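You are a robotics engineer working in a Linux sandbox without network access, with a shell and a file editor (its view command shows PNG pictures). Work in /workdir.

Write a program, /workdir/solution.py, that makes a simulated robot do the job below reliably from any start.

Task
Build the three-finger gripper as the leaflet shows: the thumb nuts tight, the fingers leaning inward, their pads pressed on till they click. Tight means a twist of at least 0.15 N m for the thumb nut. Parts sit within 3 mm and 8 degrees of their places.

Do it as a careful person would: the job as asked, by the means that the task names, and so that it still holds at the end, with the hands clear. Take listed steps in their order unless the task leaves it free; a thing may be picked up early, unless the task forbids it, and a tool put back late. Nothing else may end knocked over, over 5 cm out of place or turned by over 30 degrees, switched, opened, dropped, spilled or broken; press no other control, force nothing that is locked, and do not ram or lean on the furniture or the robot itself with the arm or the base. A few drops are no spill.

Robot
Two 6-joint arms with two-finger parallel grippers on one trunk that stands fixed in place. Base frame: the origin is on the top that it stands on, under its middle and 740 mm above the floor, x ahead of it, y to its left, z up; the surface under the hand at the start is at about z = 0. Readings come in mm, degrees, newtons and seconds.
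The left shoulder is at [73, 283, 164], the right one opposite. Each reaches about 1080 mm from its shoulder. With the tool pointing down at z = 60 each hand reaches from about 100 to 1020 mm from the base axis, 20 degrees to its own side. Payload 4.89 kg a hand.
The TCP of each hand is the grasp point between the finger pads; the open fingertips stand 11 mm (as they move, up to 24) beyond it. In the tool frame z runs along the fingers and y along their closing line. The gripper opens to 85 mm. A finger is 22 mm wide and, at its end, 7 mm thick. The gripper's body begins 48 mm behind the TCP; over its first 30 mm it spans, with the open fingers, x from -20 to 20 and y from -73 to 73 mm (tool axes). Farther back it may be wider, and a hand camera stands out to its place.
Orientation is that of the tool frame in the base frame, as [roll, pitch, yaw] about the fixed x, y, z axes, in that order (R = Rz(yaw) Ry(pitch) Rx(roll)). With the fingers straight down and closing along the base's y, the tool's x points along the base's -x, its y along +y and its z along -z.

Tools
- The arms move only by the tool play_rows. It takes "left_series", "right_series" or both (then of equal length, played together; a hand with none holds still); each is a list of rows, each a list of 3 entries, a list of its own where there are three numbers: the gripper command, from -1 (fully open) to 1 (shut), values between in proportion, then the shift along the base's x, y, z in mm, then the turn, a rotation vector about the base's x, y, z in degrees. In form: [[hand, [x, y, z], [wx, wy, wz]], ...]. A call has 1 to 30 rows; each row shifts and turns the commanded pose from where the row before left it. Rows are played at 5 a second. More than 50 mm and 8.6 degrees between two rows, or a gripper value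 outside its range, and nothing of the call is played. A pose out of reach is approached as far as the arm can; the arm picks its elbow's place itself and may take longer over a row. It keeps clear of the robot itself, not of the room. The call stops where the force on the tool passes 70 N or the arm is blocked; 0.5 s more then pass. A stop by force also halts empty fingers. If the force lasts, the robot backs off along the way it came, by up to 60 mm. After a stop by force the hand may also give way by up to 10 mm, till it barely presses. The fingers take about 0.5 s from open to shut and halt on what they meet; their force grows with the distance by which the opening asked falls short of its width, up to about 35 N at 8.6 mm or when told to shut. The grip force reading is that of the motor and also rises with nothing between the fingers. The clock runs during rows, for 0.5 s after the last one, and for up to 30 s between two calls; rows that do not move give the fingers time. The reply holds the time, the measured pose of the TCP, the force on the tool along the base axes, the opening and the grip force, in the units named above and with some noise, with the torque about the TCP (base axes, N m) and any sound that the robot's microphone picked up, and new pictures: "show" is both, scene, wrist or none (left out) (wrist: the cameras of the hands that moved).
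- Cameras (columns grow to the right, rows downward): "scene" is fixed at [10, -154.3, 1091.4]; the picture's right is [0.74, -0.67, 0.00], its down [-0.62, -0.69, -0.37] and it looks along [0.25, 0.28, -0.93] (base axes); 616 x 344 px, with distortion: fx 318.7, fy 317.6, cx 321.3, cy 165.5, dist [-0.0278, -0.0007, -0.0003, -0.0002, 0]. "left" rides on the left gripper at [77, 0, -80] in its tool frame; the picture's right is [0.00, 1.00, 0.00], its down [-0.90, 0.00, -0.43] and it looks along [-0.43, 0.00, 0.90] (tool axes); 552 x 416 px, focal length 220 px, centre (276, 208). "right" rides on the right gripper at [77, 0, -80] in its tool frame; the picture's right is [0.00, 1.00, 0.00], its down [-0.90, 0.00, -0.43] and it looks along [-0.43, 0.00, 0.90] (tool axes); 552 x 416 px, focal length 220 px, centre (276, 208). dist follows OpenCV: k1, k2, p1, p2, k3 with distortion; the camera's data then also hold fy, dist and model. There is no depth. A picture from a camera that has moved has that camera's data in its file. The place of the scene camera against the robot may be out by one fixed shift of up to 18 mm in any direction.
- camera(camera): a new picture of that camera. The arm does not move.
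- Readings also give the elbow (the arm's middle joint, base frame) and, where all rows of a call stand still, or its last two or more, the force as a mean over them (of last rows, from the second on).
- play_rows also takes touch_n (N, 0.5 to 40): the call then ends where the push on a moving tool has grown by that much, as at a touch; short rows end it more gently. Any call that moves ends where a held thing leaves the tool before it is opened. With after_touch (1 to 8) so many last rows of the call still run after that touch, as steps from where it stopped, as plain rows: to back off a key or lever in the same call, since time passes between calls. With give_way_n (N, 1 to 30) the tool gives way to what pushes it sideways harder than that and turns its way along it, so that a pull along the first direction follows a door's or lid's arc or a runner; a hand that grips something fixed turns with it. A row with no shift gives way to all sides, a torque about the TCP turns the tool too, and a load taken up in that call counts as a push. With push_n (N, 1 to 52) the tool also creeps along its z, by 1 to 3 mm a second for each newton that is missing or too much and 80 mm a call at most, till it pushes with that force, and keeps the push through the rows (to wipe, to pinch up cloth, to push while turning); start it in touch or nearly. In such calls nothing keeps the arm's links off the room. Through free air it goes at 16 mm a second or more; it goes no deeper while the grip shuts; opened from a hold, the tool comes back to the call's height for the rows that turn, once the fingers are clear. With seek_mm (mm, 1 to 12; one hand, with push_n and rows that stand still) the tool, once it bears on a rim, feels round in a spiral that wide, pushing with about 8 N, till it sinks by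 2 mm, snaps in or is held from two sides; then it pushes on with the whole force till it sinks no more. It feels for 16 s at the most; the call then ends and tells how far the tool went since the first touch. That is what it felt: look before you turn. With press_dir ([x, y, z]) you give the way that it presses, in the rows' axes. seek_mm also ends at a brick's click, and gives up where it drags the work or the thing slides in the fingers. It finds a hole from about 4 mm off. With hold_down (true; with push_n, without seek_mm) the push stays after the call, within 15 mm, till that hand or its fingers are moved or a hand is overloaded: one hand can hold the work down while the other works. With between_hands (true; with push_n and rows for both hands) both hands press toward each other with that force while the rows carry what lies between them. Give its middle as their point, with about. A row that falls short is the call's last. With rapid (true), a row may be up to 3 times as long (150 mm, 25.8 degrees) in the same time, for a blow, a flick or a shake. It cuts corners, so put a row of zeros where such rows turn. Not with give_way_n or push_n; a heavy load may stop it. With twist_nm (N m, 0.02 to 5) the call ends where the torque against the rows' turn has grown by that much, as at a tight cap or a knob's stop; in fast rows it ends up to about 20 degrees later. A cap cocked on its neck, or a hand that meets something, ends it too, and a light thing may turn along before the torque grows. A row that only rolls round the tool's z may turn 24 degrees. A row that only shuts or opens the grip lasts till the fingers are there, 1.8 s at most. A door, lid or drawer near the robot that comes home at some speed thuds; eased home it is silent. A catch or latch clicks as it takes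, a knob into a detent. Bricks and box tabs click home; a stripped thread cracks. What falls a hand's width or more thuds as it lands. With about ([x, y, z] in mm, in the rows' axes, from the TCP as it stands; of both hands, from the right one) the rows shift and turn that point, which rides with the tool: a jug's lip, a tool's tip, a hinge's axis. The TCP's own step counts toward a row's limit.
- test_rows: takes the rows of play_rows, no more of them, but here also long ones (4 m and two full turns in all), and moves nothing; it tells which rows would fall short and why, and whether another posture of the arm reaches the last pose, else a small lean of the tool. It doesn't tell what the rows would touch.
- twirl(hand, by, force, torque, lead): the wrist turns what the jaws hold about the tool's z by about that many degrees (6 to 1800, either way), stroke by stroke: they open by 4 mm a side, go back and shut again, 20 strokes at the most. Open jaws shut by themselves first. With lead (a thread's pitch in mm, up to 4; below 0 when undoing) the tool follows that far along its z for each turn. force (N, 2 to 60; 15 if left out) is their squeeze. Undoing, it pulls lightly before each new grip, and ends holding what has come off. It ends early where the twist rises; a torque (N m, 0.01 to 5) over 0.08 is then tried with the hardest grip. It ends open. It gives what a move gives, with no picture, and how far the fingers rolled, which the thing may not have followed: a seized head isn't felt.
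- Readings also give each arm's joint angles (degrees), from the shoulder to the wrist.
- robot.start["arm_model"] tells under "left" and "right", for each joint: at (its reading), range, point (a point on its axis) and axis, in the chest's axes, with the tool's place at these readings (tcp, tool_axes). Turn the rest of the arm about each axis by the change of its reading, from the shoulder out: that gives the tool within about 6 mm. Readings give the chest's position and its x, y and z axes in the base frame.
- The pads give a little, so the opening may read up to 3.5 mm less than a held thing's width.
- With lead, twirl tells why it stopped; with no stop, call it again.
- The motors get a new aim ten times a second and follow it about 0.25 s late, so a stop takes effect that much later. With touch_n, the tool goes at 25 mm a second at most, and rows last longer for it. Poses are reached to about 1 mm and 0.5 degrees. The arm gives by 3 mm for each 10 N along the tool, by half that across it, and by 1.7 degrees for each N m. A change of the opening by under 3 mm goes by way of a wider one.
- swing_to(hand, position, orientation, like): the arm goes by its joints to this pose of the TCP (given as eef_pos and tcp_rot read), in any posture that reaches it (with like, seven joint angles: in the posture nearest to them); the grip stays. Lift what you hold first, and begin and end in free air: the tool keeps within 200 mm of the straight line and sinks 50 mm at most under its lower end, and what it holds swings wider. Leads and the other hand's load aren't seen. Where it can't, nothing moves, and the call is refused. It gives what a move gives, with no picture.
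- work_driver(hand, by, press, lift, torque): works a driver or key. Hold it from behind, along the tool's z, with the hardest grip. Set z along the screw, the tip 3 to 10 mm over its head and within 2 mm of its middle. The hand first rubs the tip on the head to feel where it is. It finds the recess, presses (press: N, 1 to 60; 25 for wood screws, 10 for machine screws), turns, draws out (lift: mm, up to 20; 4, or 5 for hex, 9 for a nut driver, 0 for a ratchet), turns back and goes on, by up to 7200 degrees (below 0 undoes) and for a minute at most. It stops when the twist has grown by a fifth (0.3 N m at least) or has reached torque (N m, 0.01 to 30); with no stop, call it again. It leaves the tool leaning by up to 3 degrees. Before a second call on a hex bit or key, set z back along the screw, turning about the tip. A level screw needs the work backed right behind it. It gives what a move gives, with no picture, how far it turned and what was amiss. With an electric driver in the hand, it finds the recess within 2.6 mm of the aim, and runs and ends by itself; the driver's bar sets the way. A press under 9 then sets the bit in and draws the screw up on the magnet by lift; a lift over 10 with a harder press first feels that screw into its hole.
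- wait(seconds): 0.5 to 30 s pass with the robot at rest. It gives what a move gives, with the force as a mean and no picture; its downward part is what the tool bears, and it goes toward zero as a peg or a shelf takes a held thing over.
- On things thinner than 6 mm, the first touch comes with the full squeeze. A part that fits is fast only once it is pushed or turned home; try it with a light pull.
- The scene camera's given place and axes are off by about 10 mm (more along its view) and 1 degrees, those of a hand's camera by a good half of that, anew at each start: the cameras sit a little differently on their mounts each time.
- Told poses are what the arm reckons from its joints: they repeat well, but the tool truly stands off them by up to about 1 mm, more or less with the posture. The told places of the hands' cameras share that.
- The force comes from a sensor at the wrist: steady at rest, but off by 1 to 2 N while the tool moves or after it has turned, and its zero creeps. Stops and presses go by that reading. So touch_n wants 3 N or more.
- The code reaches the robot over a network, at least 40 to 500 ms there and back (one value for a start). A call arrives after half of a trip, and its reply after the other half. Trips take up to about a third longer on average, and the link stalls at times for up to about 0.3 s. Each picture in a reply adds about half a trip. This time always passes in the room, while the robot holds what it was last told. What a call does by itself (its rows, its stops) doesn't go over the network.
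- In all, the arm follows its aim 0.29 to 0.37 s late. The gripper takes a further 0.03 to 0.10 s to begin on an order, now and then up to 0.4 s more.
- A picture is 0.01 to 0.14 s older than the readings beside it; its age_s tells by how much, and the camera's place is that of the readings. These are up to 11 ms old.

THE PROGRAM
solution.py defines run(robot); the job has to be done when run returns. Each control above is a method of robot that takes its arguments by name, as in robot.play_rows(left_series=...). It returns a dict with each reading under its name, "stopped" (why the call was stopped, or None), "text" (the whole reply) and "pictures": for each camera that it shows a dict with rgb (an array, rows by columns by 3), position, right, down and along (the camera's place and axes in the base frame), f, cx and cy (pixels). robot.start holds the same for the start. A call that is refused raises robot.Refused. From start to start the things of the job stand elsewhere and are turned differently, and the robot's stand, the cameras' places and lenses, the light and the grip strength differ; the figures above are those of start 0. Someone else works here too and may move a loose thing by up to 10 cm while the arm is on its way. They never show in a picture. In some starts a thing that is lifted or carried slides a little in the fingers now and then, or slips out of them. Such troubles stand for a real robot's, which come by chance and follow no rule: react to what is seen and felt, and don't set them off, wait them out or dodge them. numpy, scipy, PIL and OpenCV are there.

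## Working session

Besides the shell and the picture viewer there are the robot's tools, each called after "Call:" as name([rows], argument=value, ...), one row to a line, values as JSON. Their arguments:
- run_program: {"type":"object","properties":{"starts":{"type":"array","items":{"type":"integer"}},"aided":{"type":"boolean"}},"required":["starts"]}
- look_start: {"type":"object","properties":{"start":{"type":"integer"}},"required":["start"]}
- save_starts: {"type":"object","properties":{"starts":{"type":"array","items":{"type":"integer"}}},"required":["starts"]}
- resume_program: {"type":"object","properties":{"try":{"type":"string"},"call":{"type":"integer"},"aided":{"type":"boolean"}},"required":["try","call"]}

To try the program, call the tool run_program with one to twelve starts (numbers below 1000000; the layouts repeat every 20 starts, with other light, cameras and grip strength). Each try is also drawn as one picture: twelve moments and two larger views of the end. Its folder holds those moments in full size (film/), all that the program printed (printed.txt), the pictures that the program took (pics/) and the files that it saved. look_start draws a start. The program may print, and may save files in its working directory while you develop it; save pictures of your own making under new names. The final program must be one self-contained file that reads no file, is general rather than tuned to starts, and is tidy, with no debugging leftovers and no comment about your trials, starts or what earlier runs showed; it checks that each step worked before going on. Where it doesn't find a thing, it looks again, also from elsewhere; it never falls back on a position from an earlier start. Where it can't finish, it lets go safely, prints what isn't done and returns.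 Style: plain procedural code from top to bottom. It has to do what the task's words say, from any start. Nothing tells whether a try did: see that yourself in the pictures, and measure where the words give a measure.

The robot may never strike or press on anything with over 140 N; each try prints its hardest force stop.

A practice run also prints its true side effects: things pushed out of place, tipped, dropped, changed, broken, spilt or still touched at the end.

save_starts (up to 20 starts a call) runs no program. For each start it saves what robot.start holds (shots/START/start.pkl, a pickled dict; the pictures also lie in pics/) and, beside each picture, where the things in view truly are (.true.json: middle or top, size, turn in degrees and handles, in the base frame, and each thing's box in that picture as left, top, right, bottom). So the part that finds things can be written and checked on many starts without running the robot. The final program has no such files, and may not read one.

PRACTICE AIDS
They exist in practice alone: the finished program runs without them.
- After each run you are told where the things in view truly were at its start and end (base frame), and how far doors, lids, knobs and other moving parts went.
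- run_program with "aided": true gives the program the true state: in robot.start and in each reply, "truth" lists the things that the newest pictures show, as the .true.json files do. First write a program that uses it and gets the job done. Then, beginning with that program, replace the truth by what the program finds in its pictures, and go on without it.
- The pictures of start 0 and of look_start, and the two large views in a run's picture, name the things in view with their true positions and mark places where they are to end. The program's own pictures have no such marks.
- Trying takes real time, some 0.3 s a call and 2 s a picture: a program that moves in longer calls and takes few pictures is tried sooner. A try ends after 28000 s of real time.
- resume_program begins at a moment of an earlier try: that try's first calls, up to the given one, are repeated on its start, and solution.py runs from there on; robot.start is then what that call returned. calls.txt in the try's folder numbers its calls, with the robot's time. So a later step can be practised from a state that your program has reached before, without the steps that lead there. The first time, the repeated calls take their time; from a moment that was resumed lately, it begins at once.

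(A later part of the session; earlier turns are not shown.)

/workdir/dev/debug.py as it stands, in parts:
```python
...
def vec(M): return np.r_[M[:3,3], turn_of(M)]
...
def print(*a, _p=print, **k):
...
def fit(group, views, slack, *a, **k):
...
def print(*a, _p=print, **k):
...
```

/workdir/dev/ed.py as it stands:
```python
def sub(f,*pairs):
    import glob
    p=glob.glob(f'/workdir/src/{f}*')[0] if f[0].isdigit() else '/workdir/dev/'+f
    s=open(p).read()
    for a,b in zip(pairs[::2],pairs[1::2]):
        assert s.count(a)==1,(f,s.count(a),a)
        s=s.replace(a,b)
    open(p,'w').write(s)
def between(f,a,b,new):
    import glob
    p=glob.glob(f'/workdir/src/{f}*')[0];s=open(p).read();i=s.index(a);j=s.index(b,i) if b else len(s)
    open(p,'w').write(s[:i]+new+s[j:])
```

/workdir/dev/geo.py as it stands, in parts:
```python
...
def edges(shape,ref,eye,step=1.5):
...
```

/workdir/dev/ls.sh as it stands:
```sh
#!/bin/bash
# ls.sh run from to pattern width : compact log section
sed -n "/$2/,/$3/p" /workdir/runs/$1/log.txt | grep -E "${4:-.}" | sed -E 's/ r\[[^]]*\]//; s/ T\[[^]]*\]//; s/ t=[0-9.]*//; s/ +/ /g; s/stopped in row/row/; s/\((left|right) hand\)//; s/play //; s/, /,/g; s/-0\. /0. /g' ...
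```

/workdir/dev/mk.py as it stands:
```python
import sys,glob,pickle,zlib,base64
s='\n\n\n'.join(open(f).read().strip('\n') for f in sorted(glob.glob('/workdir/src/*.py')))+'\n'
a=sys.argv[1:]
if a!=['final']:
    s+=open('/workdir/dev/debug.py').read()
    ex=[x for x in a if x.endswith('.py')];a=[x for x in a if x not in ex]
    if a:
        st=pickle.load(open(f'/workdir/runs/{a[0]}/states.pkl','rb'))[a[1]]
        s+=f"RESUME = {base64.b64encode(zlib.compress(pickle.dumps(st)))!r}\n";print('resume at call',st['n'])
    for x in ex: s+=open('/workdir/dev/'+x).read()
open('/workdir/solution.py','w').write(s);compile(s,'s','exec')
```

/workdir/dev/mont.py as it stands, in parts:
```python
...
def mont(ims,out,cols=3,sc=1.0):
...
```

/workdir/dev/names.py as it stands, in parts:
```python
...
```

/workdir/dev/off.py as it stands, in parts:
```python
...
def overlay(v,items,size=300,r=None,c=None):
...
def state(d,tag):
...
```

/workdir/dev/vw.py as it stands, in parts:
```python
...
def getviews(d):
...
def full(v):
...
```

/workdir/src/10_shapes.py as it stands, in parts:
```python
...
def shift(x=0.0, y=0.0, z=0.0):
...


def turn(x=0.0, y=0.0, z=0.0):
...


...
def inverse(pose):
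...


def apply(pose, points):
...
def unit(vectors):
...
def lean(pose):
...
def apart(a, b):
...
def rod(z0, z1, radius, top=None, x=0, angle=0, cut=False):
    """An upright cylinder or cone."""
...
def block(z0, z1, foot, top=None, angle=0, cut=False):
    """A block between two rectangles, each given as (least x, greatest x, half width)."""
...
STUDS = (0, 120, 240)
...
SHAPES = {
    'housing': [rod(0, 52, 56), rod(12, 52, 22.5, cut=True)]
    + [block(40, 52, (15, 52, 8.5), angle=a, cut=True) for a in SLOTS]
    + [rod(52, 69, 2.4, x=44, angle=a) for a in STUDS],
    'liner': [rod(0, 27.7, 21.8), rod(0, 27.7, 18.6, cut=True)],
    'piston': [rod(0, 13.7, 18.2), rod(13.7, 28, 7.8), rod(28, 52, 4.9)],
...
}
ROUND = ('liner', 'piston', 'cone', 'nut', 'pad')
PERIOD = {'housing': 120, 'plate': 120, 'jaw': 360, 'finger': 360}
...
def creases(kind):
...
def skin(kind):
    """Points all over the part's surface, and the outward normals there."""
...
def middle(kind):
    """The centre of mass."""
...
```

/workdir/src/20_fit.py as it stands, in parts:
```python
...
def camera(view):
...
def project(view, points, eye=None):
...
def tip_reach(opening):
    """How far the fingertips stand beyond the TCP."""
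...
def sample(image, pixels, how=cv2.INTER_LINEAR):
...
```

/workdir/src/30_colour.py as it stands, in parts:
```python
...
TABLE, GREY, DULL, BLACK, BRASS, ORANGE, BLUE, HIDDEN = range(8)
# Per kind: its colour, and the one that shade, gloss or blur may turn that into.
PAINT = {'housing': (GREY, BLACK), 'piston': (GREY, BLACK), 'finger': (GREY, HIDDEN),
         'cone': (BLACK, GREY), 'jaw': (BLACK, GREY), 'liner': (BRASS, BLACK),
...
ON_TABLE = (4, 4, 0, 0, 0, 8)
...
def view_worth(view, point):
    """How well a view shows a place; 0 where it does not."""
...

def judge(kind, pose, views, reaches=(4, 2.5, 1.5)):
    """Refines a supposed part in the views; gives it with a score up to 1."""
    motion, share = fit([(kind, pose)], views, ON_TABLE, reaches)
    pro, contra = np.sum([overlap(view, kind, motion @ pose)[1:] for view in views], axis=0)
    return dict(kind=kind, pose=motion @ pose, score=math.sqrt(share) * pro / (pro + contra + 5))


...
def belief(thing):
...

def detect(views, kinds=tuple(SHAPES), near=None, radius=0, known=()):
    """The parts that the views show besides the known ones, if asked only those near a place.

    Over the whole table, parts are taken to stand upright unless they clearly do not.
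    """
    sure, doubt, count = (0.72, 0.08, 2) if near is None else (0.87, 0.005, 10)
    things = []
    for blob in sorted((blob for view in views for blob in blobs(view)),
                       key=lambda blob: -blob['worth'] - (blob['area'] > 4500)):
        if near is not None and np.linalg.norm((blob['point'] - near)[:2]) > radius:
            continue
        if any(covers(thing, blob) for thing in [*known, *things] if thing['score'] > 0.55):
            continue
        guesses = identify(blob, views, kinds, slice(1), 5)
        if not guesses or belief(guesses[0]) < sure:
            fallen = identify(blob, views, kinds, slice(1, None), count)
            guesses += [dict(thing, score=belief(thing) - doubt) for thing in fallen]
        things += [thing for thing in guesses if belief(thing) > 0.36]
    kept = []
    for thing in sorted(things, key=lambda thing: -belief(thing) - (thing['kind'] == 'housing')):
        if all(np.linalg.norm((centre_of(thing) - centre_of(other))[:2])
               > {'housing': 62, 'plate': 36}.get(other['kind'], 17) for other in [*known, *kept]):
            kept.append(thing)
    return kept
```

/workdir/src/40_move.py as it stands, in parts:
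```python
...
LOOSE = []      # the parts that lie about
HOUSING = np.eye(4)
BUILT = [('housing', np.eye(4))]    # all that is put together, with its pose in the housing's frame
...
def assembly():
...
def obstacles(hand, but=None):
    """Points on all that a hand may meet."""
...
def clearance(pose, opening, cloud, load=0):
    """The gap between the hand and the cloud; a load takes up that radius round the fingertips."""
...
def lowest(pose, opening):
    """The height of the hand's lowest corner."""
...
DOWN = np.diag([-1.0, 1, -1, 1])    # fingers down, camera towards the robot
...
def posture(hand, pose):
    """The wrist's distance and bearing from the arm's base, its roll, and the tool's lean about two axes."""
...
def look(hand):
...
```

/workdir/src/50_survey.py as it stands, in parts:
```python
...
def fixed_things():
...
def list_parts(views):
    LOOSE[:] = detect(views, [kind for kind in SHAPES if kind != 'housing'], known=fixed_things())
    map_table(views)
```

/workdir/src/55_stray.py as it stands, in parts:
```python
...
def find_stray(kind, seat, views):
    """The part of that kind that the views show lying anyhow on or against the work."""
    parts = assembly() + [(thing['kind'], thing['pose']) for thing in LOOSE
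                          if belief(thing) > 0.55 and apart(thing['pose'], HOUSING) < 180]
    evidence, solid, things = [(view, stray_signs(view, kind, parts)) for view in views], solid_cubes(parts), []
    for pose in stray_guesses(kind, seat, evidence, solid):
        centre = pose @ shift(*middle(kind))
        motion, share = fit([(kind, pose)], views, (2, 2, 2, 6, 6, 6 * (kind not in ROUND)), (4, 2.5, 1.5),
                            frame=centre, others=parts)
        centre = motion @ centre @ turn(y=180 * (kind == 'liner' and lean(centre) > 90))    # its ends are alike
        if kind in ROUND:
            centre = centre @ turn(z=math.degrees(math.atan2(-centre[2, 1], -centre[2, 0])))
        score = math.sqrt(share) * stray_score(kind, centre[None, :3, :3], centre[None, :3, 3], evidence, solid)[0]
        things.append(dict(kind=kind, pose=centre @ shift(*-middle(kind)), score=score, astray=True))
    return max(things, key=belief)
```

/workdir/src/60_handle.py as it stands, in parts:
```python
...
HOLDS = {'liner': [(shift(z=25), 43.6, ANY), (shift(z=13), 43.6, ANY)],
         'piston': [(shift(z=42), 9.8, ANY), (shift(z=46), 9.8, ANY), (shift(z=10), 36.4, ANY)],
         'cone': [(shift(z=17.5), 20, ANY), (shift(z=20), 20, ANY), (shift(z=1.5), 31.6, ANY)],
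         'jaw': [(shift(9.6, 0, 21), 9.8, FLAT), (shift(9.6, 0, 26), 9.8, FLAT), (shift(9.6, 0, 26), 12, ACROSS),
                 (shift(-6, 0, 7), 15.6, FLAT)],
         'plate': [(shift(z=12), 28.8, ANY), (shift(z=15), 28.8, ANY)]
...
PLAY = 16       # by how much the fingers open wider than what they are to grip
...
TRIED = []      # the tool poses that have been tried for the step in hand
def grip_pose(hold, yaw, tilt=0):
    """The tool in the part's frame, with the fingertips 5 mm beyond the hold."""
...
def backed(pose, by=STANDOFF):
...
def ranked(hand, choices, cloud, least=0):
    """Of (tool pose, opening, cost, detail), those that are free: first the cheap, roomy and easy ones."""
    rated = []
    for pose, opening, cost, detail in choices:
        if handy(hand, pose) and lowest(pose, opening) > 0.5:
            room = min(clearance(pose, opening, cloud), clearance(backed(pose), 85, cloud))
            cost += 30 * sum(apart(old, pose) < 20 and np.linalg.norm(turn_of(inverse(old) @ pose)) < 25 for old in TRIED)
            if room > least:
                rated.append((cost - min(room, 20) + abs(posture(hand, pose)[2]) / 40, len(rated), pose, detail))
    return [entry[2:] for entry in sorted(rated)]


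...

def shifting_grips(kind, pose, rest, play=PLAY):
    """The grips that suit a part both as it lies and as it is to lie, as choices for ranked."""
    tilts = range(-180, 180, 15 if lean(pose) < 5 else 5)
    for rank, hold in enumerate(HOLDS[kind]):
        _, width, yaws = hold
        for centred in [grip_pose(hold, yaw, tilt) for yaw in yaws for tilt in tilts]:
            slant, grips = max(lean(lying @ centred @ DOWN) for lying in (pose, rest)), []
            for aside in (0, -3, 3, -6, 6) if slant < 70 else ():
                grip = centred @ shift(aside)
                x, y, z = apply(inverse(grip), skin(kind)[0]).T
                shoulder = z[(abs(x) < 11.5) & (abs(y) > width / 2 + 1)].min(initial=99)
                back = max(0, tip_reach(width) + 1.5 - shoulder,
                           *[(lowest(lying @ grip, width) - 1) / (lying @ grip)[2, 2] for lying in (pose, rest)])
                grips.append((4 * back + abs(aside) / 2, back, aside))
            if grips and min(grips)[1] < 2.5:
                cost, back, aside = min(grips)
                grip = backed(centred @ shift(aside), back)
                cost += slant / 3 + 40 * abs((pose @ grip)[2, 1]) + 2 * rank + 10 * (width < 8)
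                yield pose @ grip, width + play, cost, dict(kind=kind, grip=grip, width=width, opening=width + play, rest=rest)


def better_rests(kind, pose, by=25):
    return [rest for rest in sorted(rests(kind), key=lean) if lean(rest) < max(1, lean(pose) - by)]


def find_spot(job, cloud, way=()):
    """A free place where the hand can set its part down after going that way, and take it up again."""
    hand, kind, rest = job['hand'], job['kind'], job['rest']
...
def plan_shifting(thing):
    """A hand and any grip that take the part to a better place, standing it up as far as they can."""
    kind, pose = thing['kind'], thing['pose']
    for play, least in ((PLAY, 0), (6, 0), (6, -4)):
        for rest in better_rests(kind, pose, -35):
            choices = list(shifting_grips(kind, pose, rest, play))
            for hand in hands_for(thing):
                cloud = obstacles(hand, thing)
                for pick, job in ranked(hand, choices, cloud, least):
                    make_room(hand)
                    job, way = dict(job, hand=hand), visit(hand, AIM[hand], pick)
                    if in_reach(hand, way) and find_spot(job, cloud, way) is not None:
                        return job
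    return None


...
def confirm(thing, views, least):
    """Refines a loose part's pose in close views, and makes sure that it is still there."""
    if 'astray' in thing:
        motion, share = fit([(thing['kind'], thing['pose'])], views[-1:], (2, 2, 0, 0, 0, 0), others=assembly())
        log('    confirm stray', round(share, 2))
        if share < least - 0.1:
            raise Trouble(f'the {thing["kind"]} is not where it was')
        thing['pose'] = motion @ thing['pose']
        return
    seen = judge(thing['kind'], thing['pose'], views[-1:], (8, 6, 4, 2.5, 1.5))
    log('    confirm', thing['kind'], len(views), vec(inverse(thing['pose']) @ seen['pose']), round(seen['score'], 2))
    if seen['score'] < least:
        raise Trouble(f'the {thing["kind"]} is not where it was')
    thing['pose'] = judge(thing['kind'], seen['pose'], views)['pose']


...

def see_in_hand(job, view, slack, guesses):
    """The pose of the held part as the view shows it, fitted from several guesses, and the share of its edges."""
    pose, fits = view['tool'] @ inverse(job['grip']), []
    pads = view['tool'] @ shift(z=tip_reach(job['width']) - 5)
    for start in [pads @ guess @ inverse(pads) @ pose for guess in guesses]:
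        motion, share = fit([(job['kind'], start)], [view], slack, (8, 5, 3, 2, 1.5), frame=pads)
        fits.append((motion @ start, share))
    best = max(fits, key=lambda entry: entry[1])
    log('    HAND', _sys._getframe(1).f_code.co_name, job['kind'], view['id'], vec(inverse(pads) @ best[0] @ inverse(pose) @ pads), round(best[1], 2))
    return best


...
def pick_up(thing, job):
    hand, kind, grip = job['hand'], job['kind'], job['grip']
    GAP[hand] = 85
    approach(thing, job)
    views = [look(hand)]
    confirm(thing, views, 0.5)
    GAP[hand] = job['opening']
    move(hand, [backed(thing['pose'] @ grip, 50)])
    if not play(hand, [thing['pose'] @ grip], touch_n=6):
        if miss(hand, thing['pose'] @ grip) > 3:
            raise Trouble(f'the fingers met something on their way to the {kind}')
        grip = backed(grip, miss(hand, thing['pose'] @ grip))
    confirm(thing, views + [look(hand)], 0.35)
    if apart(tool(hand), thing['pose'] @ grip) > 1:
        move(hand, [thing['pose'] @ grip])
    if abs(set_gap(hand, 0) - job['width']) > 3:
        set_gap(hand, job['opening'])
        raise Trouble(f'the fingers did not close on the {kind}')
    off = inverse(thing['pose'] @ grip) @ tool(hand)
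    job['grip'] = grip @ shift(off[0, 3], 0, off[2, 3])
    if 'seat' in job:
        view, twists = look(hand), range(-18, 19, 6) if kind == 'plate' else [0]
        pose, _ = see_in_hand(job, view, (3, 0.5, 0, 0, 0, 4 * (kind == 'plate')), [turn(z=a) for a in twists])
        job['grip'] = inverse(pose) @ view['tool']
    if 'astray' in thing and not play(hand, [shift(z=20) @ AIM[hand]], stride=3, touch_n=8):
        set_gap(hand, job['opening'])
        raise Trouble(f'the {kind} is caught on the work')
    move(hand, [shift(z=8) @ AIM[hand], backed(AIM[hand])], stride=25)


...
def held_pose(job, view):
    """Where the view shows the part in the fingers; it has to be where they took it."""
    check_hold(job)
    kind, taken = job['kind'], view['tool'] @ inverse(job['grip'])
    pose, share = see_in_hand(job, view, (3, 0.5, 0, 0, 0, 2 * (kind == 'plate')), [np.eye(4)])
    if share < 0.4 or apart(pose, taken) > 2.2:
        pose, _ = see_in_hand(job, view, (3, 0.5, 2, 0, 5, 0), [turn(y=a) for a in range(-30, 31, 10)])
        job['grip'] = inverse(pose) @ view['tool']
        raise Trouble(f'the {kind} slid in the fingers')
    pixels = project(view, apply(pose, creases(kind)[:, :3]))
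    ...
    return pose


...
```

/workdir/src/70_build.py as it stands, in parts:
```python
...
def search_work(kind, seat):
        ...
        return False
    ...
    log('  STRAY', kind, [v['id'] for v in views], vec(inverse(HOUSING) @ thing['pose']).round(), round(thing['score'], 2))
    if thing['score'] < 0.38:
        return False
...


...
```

View /workdir/tmp/a.png

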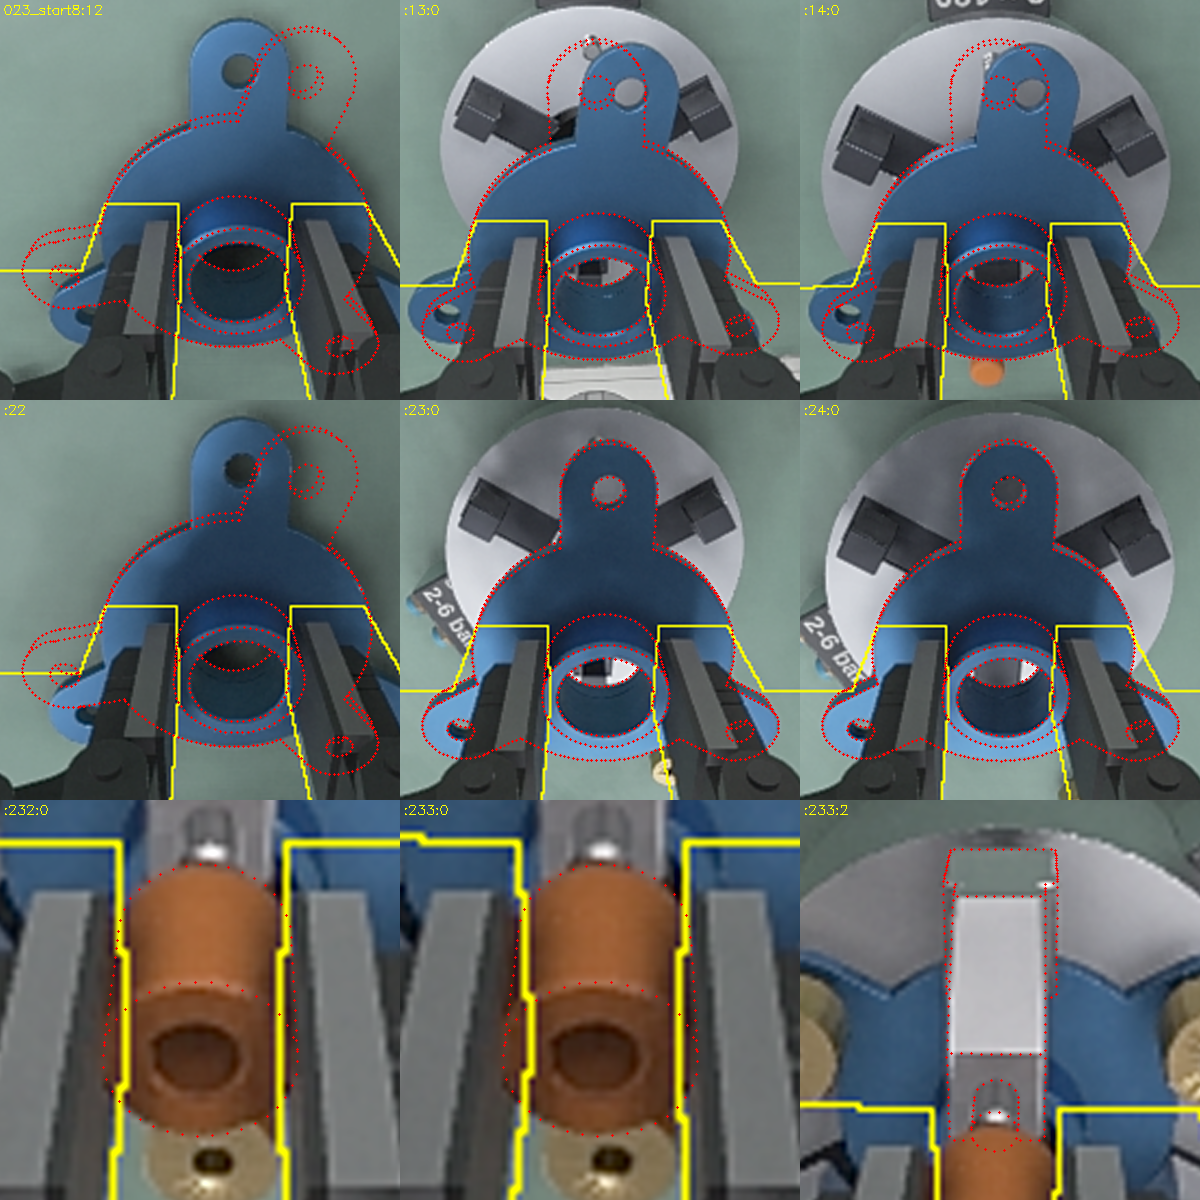

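```bash
cd /workdir; dev/ls.sh 023_start8 'pic 171 ' 'pic 181' '#|JOB|PRINT' 150 | grep -v test | head -20; cd dev; python3 vw.py 400 3 023_start8:172:tip :178:tip :270:tip :98 :99 :100 :82 :83 :84
```

```text
 #1839 pic 171 right
 #1840 right 27 p[555.0,-480.4,369.7] F[1.7,1.1,-0.7] w33.3 f0.2
 JOB pad left False [413. 5. 51. 2. 2. -70.] [610. -46. 23. -4. 16.] lean 3 0 w 16.8 22.8
 #1844 left 19 p[437.6,-4.4,150.6] F[1.5,0.1,1.2] w85.1 f0.0
 #1845 pic 172 left
 #1846 left 2 p[431.5,-2.7,131.9] F[1.3,-0.2,1.0] w22.4 f0.0
 #1847 left 3 {'touch_n': 6} p[423.4,0.5,98.7] F[1.9,1.7,0.0] w22.4 f0.0 row 2 : TOUCH
PRINT Trying again: the fingers met something on their way to the pad.
 #1848 left 2 p[423.4,-0.2,98.5] F[2.6,1.7,-0.1] w29.1 f0.0
 #1849 left 5 p[441.7,-5.8,166.6] F[-0.5,0.6,-0.6] w29.1 f0.1
 #1860 left 21 p[396.8,-14.8,190.3] F[-3.0,-1.7,-3.8] w85.1 f0.0
 #1861 pic 173 left
 #1863 left 30 p[421.4,28.4,191.0] F[1.2,2.7,1.4] w85.1 f0.1
 #1864 left 3 p[422.5,30.4,190.7] F[1.9,2.8,1.7] w85.1 f0.1
 #1865 pic 174 left
 #1866 left 18 p[554.6,479.7,369.4] F[0.1,0.8,-0.5] w85.1 f0.0
 #1877 right 19 p[413.7,-75.5,155.1] F[4.3,1.7,-0.9] w33.3 f0.1
 #1878 pic 175 right
 #1880 right 18 p[440.1,-30.7,154.8] F[0.7,0.5,-0.1] w33.3 f0.1
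 #1881 pic 176 right
```

View /workdir/tmp/a.png

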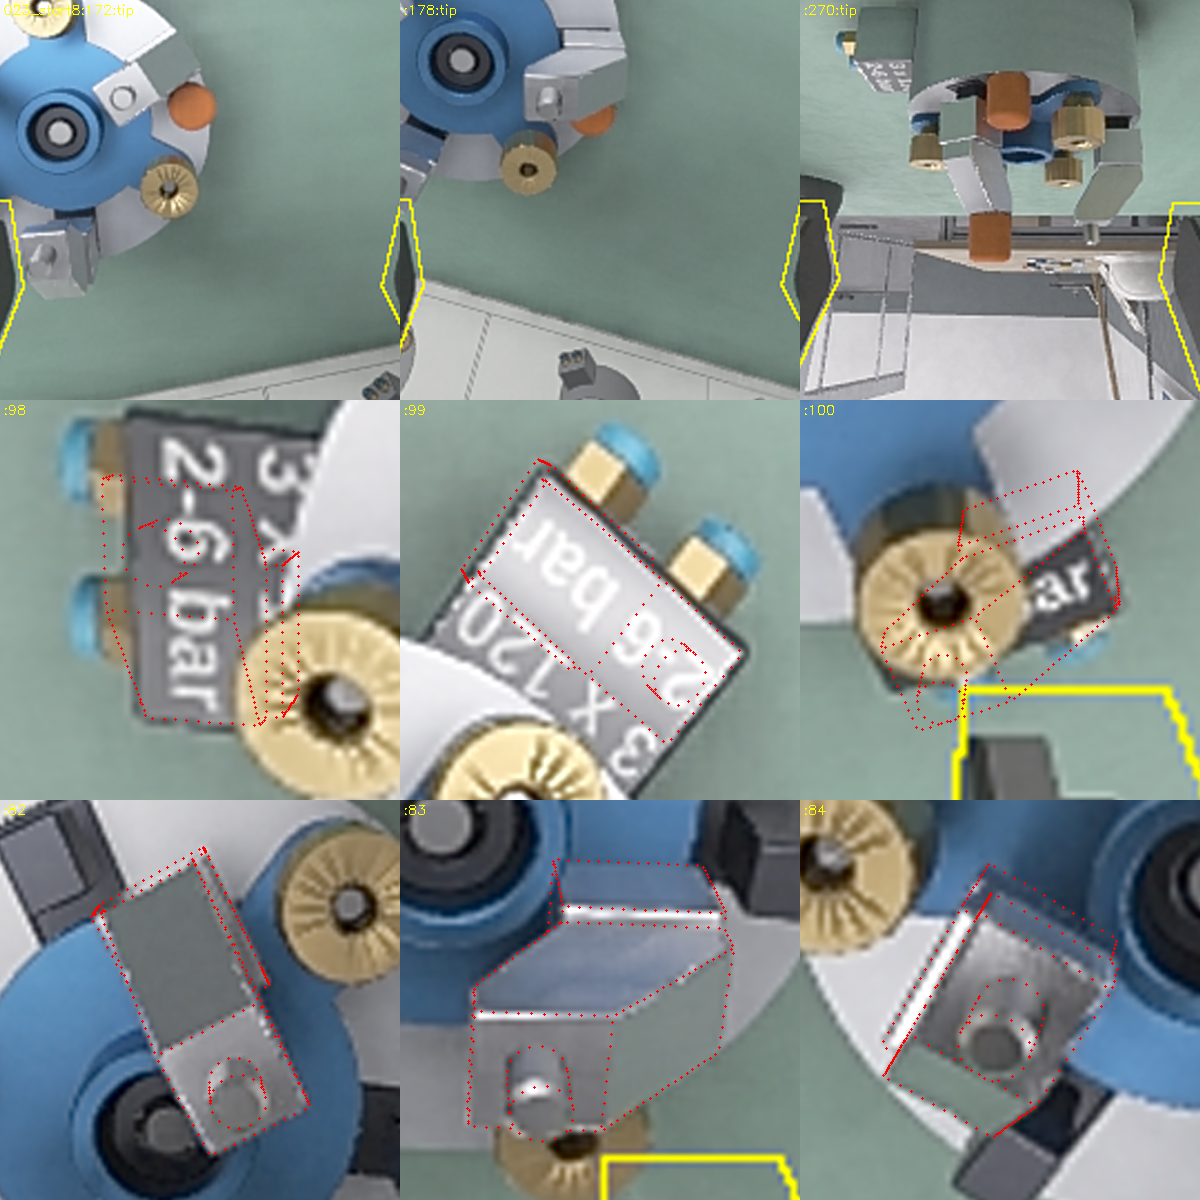

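```bash
cd /workdir/dev; cat > t15.py <<'E'
from vw import *
V=getviews('023_start8')
s=V[98]['stray'];HOUSING[:]=s['H'];BUILT[:]=s['B'];W=[full(V[i]) for i in (98,99,100,96,97,101)]
for a in STUDS:
    SHAPES['port']=[block(0,45,(54,77,20))];creases.cache_clear()
    print(a,fit([('port',HOUSING@turn(z=a))],W,(4,4,4,0,0,0),(8,6,4,3,2,1.5),others=assembly())[1])
best=[]
for a in STUDS:
  for w in (17,18,19,20,21,22):
    SHAPES['port']=[block(0,40,(54,77,w))];creases.cache_clear();P=HOUSING@turn(z=a)
    m,sh=fit([('port',P)],W,(4,4,4,0,0,0),(8,6,4,3,2,1.5),others=assembly());best.append((sh,a,w,vec(inverse(P)@m@P),m@P))
best.sort(key=lambda e:-e[0]);print([b[:4] for b in best[:3]])
SHAPES['port']=[block(0,40,(54,77,best[0][2]))];creases.cache_clear()
ims=[overlay(v,[('port',best[0][4])],300,45) for v in W]
def ratio(v,x,y):
    a=np.arange(12)*np.pi/6
    r=[sample(v['tone'],project(v,np.c_[x+k*np.cos(a),y+k*np.sin(a),17.8+0*a])[None])[0][:,0].mean() for k in (1.5,5.8)]
    return round(float(r[0]/r[1]),2)
n=0
for v in V[203:232]:
    v=full(v)
    if view_worth(v,np.array([287,-44,10.]))>0.09:
        t=judge('pad',shift(287,-44),[v]);print(v['id'],round(view_worth(v,np.array([287,-44,10.])),2),round(t['score'],2),ratio(v,*t['pose'][:2,3]),end=' | ')
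        if n<6: ims.append(overlay(v,[],300,20,project(v,[287,-44,10])));n+=1
mont(ims,'/workdir/tmp/a.png',6)
E
python3 t15.py
```

```text
0 0.08337505126660487
120 0.6509311930321079
240 0.05187820393038848
[(0.6801429255911932, 120, 19, array([ 3.03,  0.2 , -9.03,  0.  ,  0.  ,  0.  ])), (0.6547089455359493, 120, 20, array([  3.19,  -0.  , -10.15,   0.  ,   0.  ,   0.  ])), (0.639820154977997, 120, 18, array([ 2.79,  0.9 , -7.94,  0.  ,  0.  ,  0.  ]))]
205 0.31 0.81 0.56 | 206 0.25 0.82 0.56 | 207 0.27 0.8 0.48 | 208 0.35 0.85 0.55 | 209 0.22 0.79 0.51 | 211 0.22 0.74 0.56 | 212 0.27 0.78 0.48 | 213 0.27 0.82 0.45 | 214 0.35 0.87 0.56 | 215 0.22 0.8 0.53 | 216 0.18 0.77 0.54 | 217 0.21 0.67 0.59 | 218 0.27 0.8 0.51 | 219 0.27 0.81 0.46 | 220 0.35 0.85 0.54 | 221 0.22 0.81 0.52 | 222 0.15 0.71 0.56 | 223 0.2 0.68 0.59 | 224 0.26 0.8 0.51 | 225 0.27 0.83 0.48 | 226 0.35 0.86 0.54 | 227 0.22 0.76 0.54 | 228 0.44 0.85 0.53 | 229 0.49 0.83 0.69 | 231 0.31 0.0 1.0 | 
```

View /workdir/tmp/a.png

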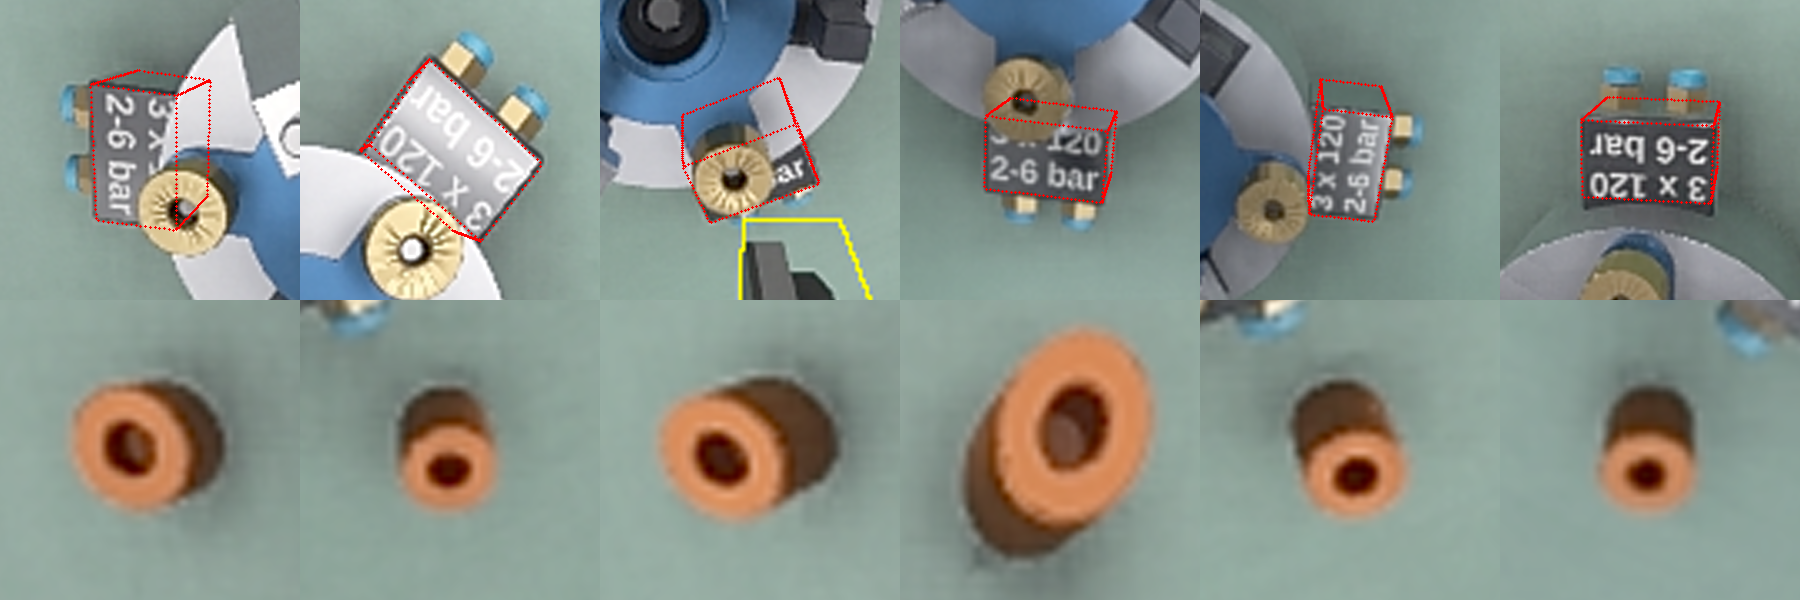

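```bash
cd /workdir/dev; python3 - <<'E'
from ed import *
sub('10',"    'liner': [rod(0, 27.7, 21.8)","    'air connection': [block(0, 31, (53, 80, 19))],\n    'liner': [rod(0, 27.7, 21.8)")
sub('10',"ROUND = (","PARTS = ('liner', 'piston', 'cone', 'jaw', 'plate', 'nut', 'finger', 'pad')\nROUND = (")
sub('30',"PAINT = {'housing': (GREY, BLACK), 'piston'","PAINT = {'housing': (GREY, BLACK), 'air connection': (GREY, BLACK), 'piston'",
'kinds=tuple(SHAPES)','kinds=PARTS',
'''def judge(kind, pose, views, reaches=(4, 2.5, 1.5)):''','''def end_for_end(kind, pose, views):
    """A pad's outline is the same either way round; this turns its pose so that the dark socket fits."""
    ring, votes = np.array([apply(turn(z=angle), [1, 0, 0]) for angle in range(0, 360, 30)]), 0
    for view in views if kind == 'pad' else ():
        facing = unit(apply(inverse(pose), camera(view)[:3, 3]))[2]
        end = pose @ shift(z=17.8 * (facing > 0))
        inner, outer = sample(view['tone'], project(view, apply(end, [1.5 * ring, 5.8 * ring])))[..., 0].mean(1)
        votes += (0.82 - inner / (outer + 1)) * facing ** 3
    return pose @ shift(z=17.8) @ turn(x=180) if votes > 0.004 else pose


def judge(kind, pose, views, reaches=(4, 2.5, 1.5)):''',
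"return dict(kind=kind, pose=motion @ pose, score=math.sqrt(share) * pro / (pro + contra + 5))",
"return dict(kind=kind, pose=end_for_end(kind, motion @ pose, views),\n                score=math.sqrt(share) * pro / (pro + contra + 5))")
sub('50',"detect(views, [kind for kind in SHAPES if kind != 'housing'], known=fixed_things())","detect(views, known=fixed_things())")
sub('55','''    parts = assembly() + [(thing['kind'], thing['pose']) for thing in LOOSE
                          if belief(thing) > 0.55 and apart(thing['pose'], HOUSING) < 180]
''','''    connection = max([('air connection', HOUSING @ turn(z=angle)) for angle in STUDS],
                     key=lambda part: fit([part], views, (1, 1, 0, 0, 0, 0), (1.5,), others=assembly())[1])
    parts = [*assembly(), connection] + [(thing['kind'], thing['pose']) for thing in LOOSE
                                         if belief(thing) > 0.55 and apart(thing['pose'], HOUSING) < 180]
''',"things.append(dict(kind=kind, pose=centre @ shift(*-middle(kind)), score=score, astray=True))",
"pose = end_for_end(kind, centre @ shift(*-middle(kind)), views)\n        things.append(dict(kind=kind, pose=pose, score=score, astray=True))")
sub('60','''    if seen['score'] < least:
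''','''    if seen['score'] < least or lean(inverse(thing['pose']) @ seen['pose']) > 90:
''',"""    thing['pose'] = judge(thing['kind'], seen['pose'], views)['pose']
""","""    thing['pose'] = fit([(thing['kind'], seen['pose'])], views, ON_TABLE, (4, 2.5, 1.5))[0] @ seen['pose']
""",
'''def see_in_hand(job, view, slack, guesses):
    """The pose of the held part as the view shows it, fitted from several guesses, and the share of its edges."""
    pose, fits = view['tool'] @ inverse(job['grip']), []
    pads = view['tool'] @ shift(z=tip_reach(job['width']) - 5)
''','''def see_in_hand(job, view, tipped=False):
    """The pose of the held part as the view shows it, and the share of its edges that were found."""
    pose, fits = view['tool'] @ inverse(job['grip']), []
    pads = view['tool'] @ shift(z=tip_reach(job['width']) - 5)
    slack, guesses = (3, 0.5, 0, 0, 0, 0), [np.eye(4)]
    if tipped:
        slack, guesses = (3, 0.5, 2, 0, 5, 0), [turn(y=angle) for angle in range(-30, 31, 10)]
    elif job['kind'] == 'plate':
        slack, guesses = (3, 0.5, 0, 0, 0, 4), [turn(z=angle) for angle in range(-24, 25, 6)]
''','''        view, twists = look(hand), range(-18, 19, 6) if kind == 'plate' else [0]
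        pose, _ = see_in_hand(job, view, (3, 0.5, 0, 0, 0, 4 * (kind == 'plate')), [turn(z=a) for a in twists])
        job['grip'] = inverse(pose) @ view['tool']
''','''        view = look(hand)
        job['grip'] = inverse(see_in_hand(job, view)[0]) @ view['tool']
''',"see_in_hand(job, view, (3, 0.5, 0, 0, 0, 2 * (kind == 'plate')), [np.eye(4)])","see_in_hand(job, view)",
'''        pose, _ = see_in_hand(job, view, (3, 0.5, 2, 0, 5, 0), [turn(y=a) for a in range(-30, 31, 10)])
        job['grip'] = inverse(pose) @ view['tool']
''','''        job['grip'] = inverse(see_in_hand(job, view, tipped=True)[0]) @ view['tool']
''')
between('60','def shifting_grips','def better_rests','''def shifting_grips(kind, pose, rest, play=PLAY):
    """The grips that suit a part both as it lies and as it is to lie, as choices for ranked.

    With less than the usual play, they also take it with the very edges of the fingers.
    """
    tilts = range(-180, 180, 15 if lean(pose) < 5 else 5)
    asides, count = ((0, -3, 3, -6, 6), 1) if play == PLAY else ((0, -4, 4, -8, 8), 5)
    for rank, hold in enumerate(HOLDS[kind]):
        _, width, yaws = hold
        for centred in [grip_pose(hold, yaw, tilt) for yaw in yaws for tilt in tilts]:
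            slant, grips = max(lean(lying @ centred @ DOWN) for lying in (pose, rest)), []
            for aside in asides if slant < 70 else ():
                grip = centred @ shift(aside)
                x, y, z = apply(inverse(grip), skin(kind)[0]).T
                shoulder = z[(abs(x) < 11.5) & (abs(y) > width / 2 + 1)].min(initial=99)
                back = max(0, tip_reach(width) + 1.5 - shoulder,
                           *[(lowest(lying @ grip, width) - 1) / (lying @ grip)[2, 2] for lying in (pose, rest)])
                if back < 2.5:
                    grips.append((4 * back + abs(aside) / 2, back, aside))
            for cost, back, aside in sorted(grips)[:count]:
                grip = backed(centred @ shift(aside), back)
                cost += slant / 3 + 40 * abs((pose @ grip)[2, 1]) + 2 * rank + 10 * (width < 8)
                job = dict(kind=kind, grip=grip, width=width, opening=width + play, rest=rest)
                yield pose @ grip, job['opening'], cost, job


''')
sub('60','''            room = min(clearance(pose, opening, cloud), clearance(backed(pose), 85, cloud))
''','''            room = clearance(pose, opening, cloud)
            if room > least:
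                room = min(room, clearance(backed(pose, 20), opening, cloud), clearance(backed(pose), 85, cloud))
''','((PLAY, 0), (6, 0), (6, -4))','((PLAY, 2), (6, 2), (6, -4))')
E
cat > t16.py <<'E'
from vw import *
state('023_start8','14pad')
V=getviews('023_start8')
s=V[169]['stray'];HOUSING[:]=s['H'];BUILT[:]=s['B'];W=[full(V[i]) for i in s['ids']]
t=find_stray('pad',s['seat'],W)
for i in range(3):
    t0=time.time();j=plan_shifting(t);P=t['pose']@j['grip'];TRIED.append(P)
    fine=np.vstack([apply(p,skin(k)[0]) for k,p in assembly()])
    print(j['hand'],j['opening'],vec(j['grip']@DOWN),posture(j['hand'],P),clearance(P,j['opening'],obstacles(j['hand'])),clearance(P,j['opening'],fine),time.time()-t0)
for i in (82,98,105,111,151):
    s=V[i]['stray'];HOUSING[:]=s['H'];BUILT[:]=s['B'];W=[full(V[i]) for i in s['ids']];LOOSE.clear()
    t=find_stray('finger',s['seat'],W);print(i,vec(inverse(HOUSING)@t['pose']),t['score'])
E
python3 t16.py
```

```text
left 22.8 [ -6.93   4.    30.43   0.     0.   -30.  ] [551.9  -49.46 -64.99   1.54   2.2 ] -3.721898438490655 -3.9658264039616 12.313026189804077
left 22.8 [ -6.93   4.    30.43   0.     0.   150.  ] [551.9  -49.46 115.01   1.54   2.2 ] -3.721898438490655 -3.9658264039616 12.618736505508423
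left 22.8 [ 2.51  4.35 32.76 -7.85 13.6  59.64] [610.34 -46.03  23.25  -4.28  15.94] -3.807859699263794 -4.660860016604097 13.159675359725952
82 [  25.04   15.73   57.02    0.01    0.17 -114.76] 0.48119756787164836
98 [ -38.07   49.8    76.96 -165.9   -46.31   -2.31] 0.22403145127474164
105 [  72.85 -133.61   34.67  149.91   28.52   51.04] 0.2796401928654656
111 [  91.63 -111.75   36.68   64.15 -138.23   45.2 ] 0.26904323567166205
151 [ 38.18 -31.28  52.03  -0.38  -0.12 118.98] 0.47577455673340485
```

```bash
cd /workdir/dev; python3 - <<'E'
from ed import *
sub('70',"thing['score'] < 0.38","thing['score'] < 0.36")
E
cd ..; python3 dev/mk.py; python3 dev/names.py
```

```text
unused globals []
```

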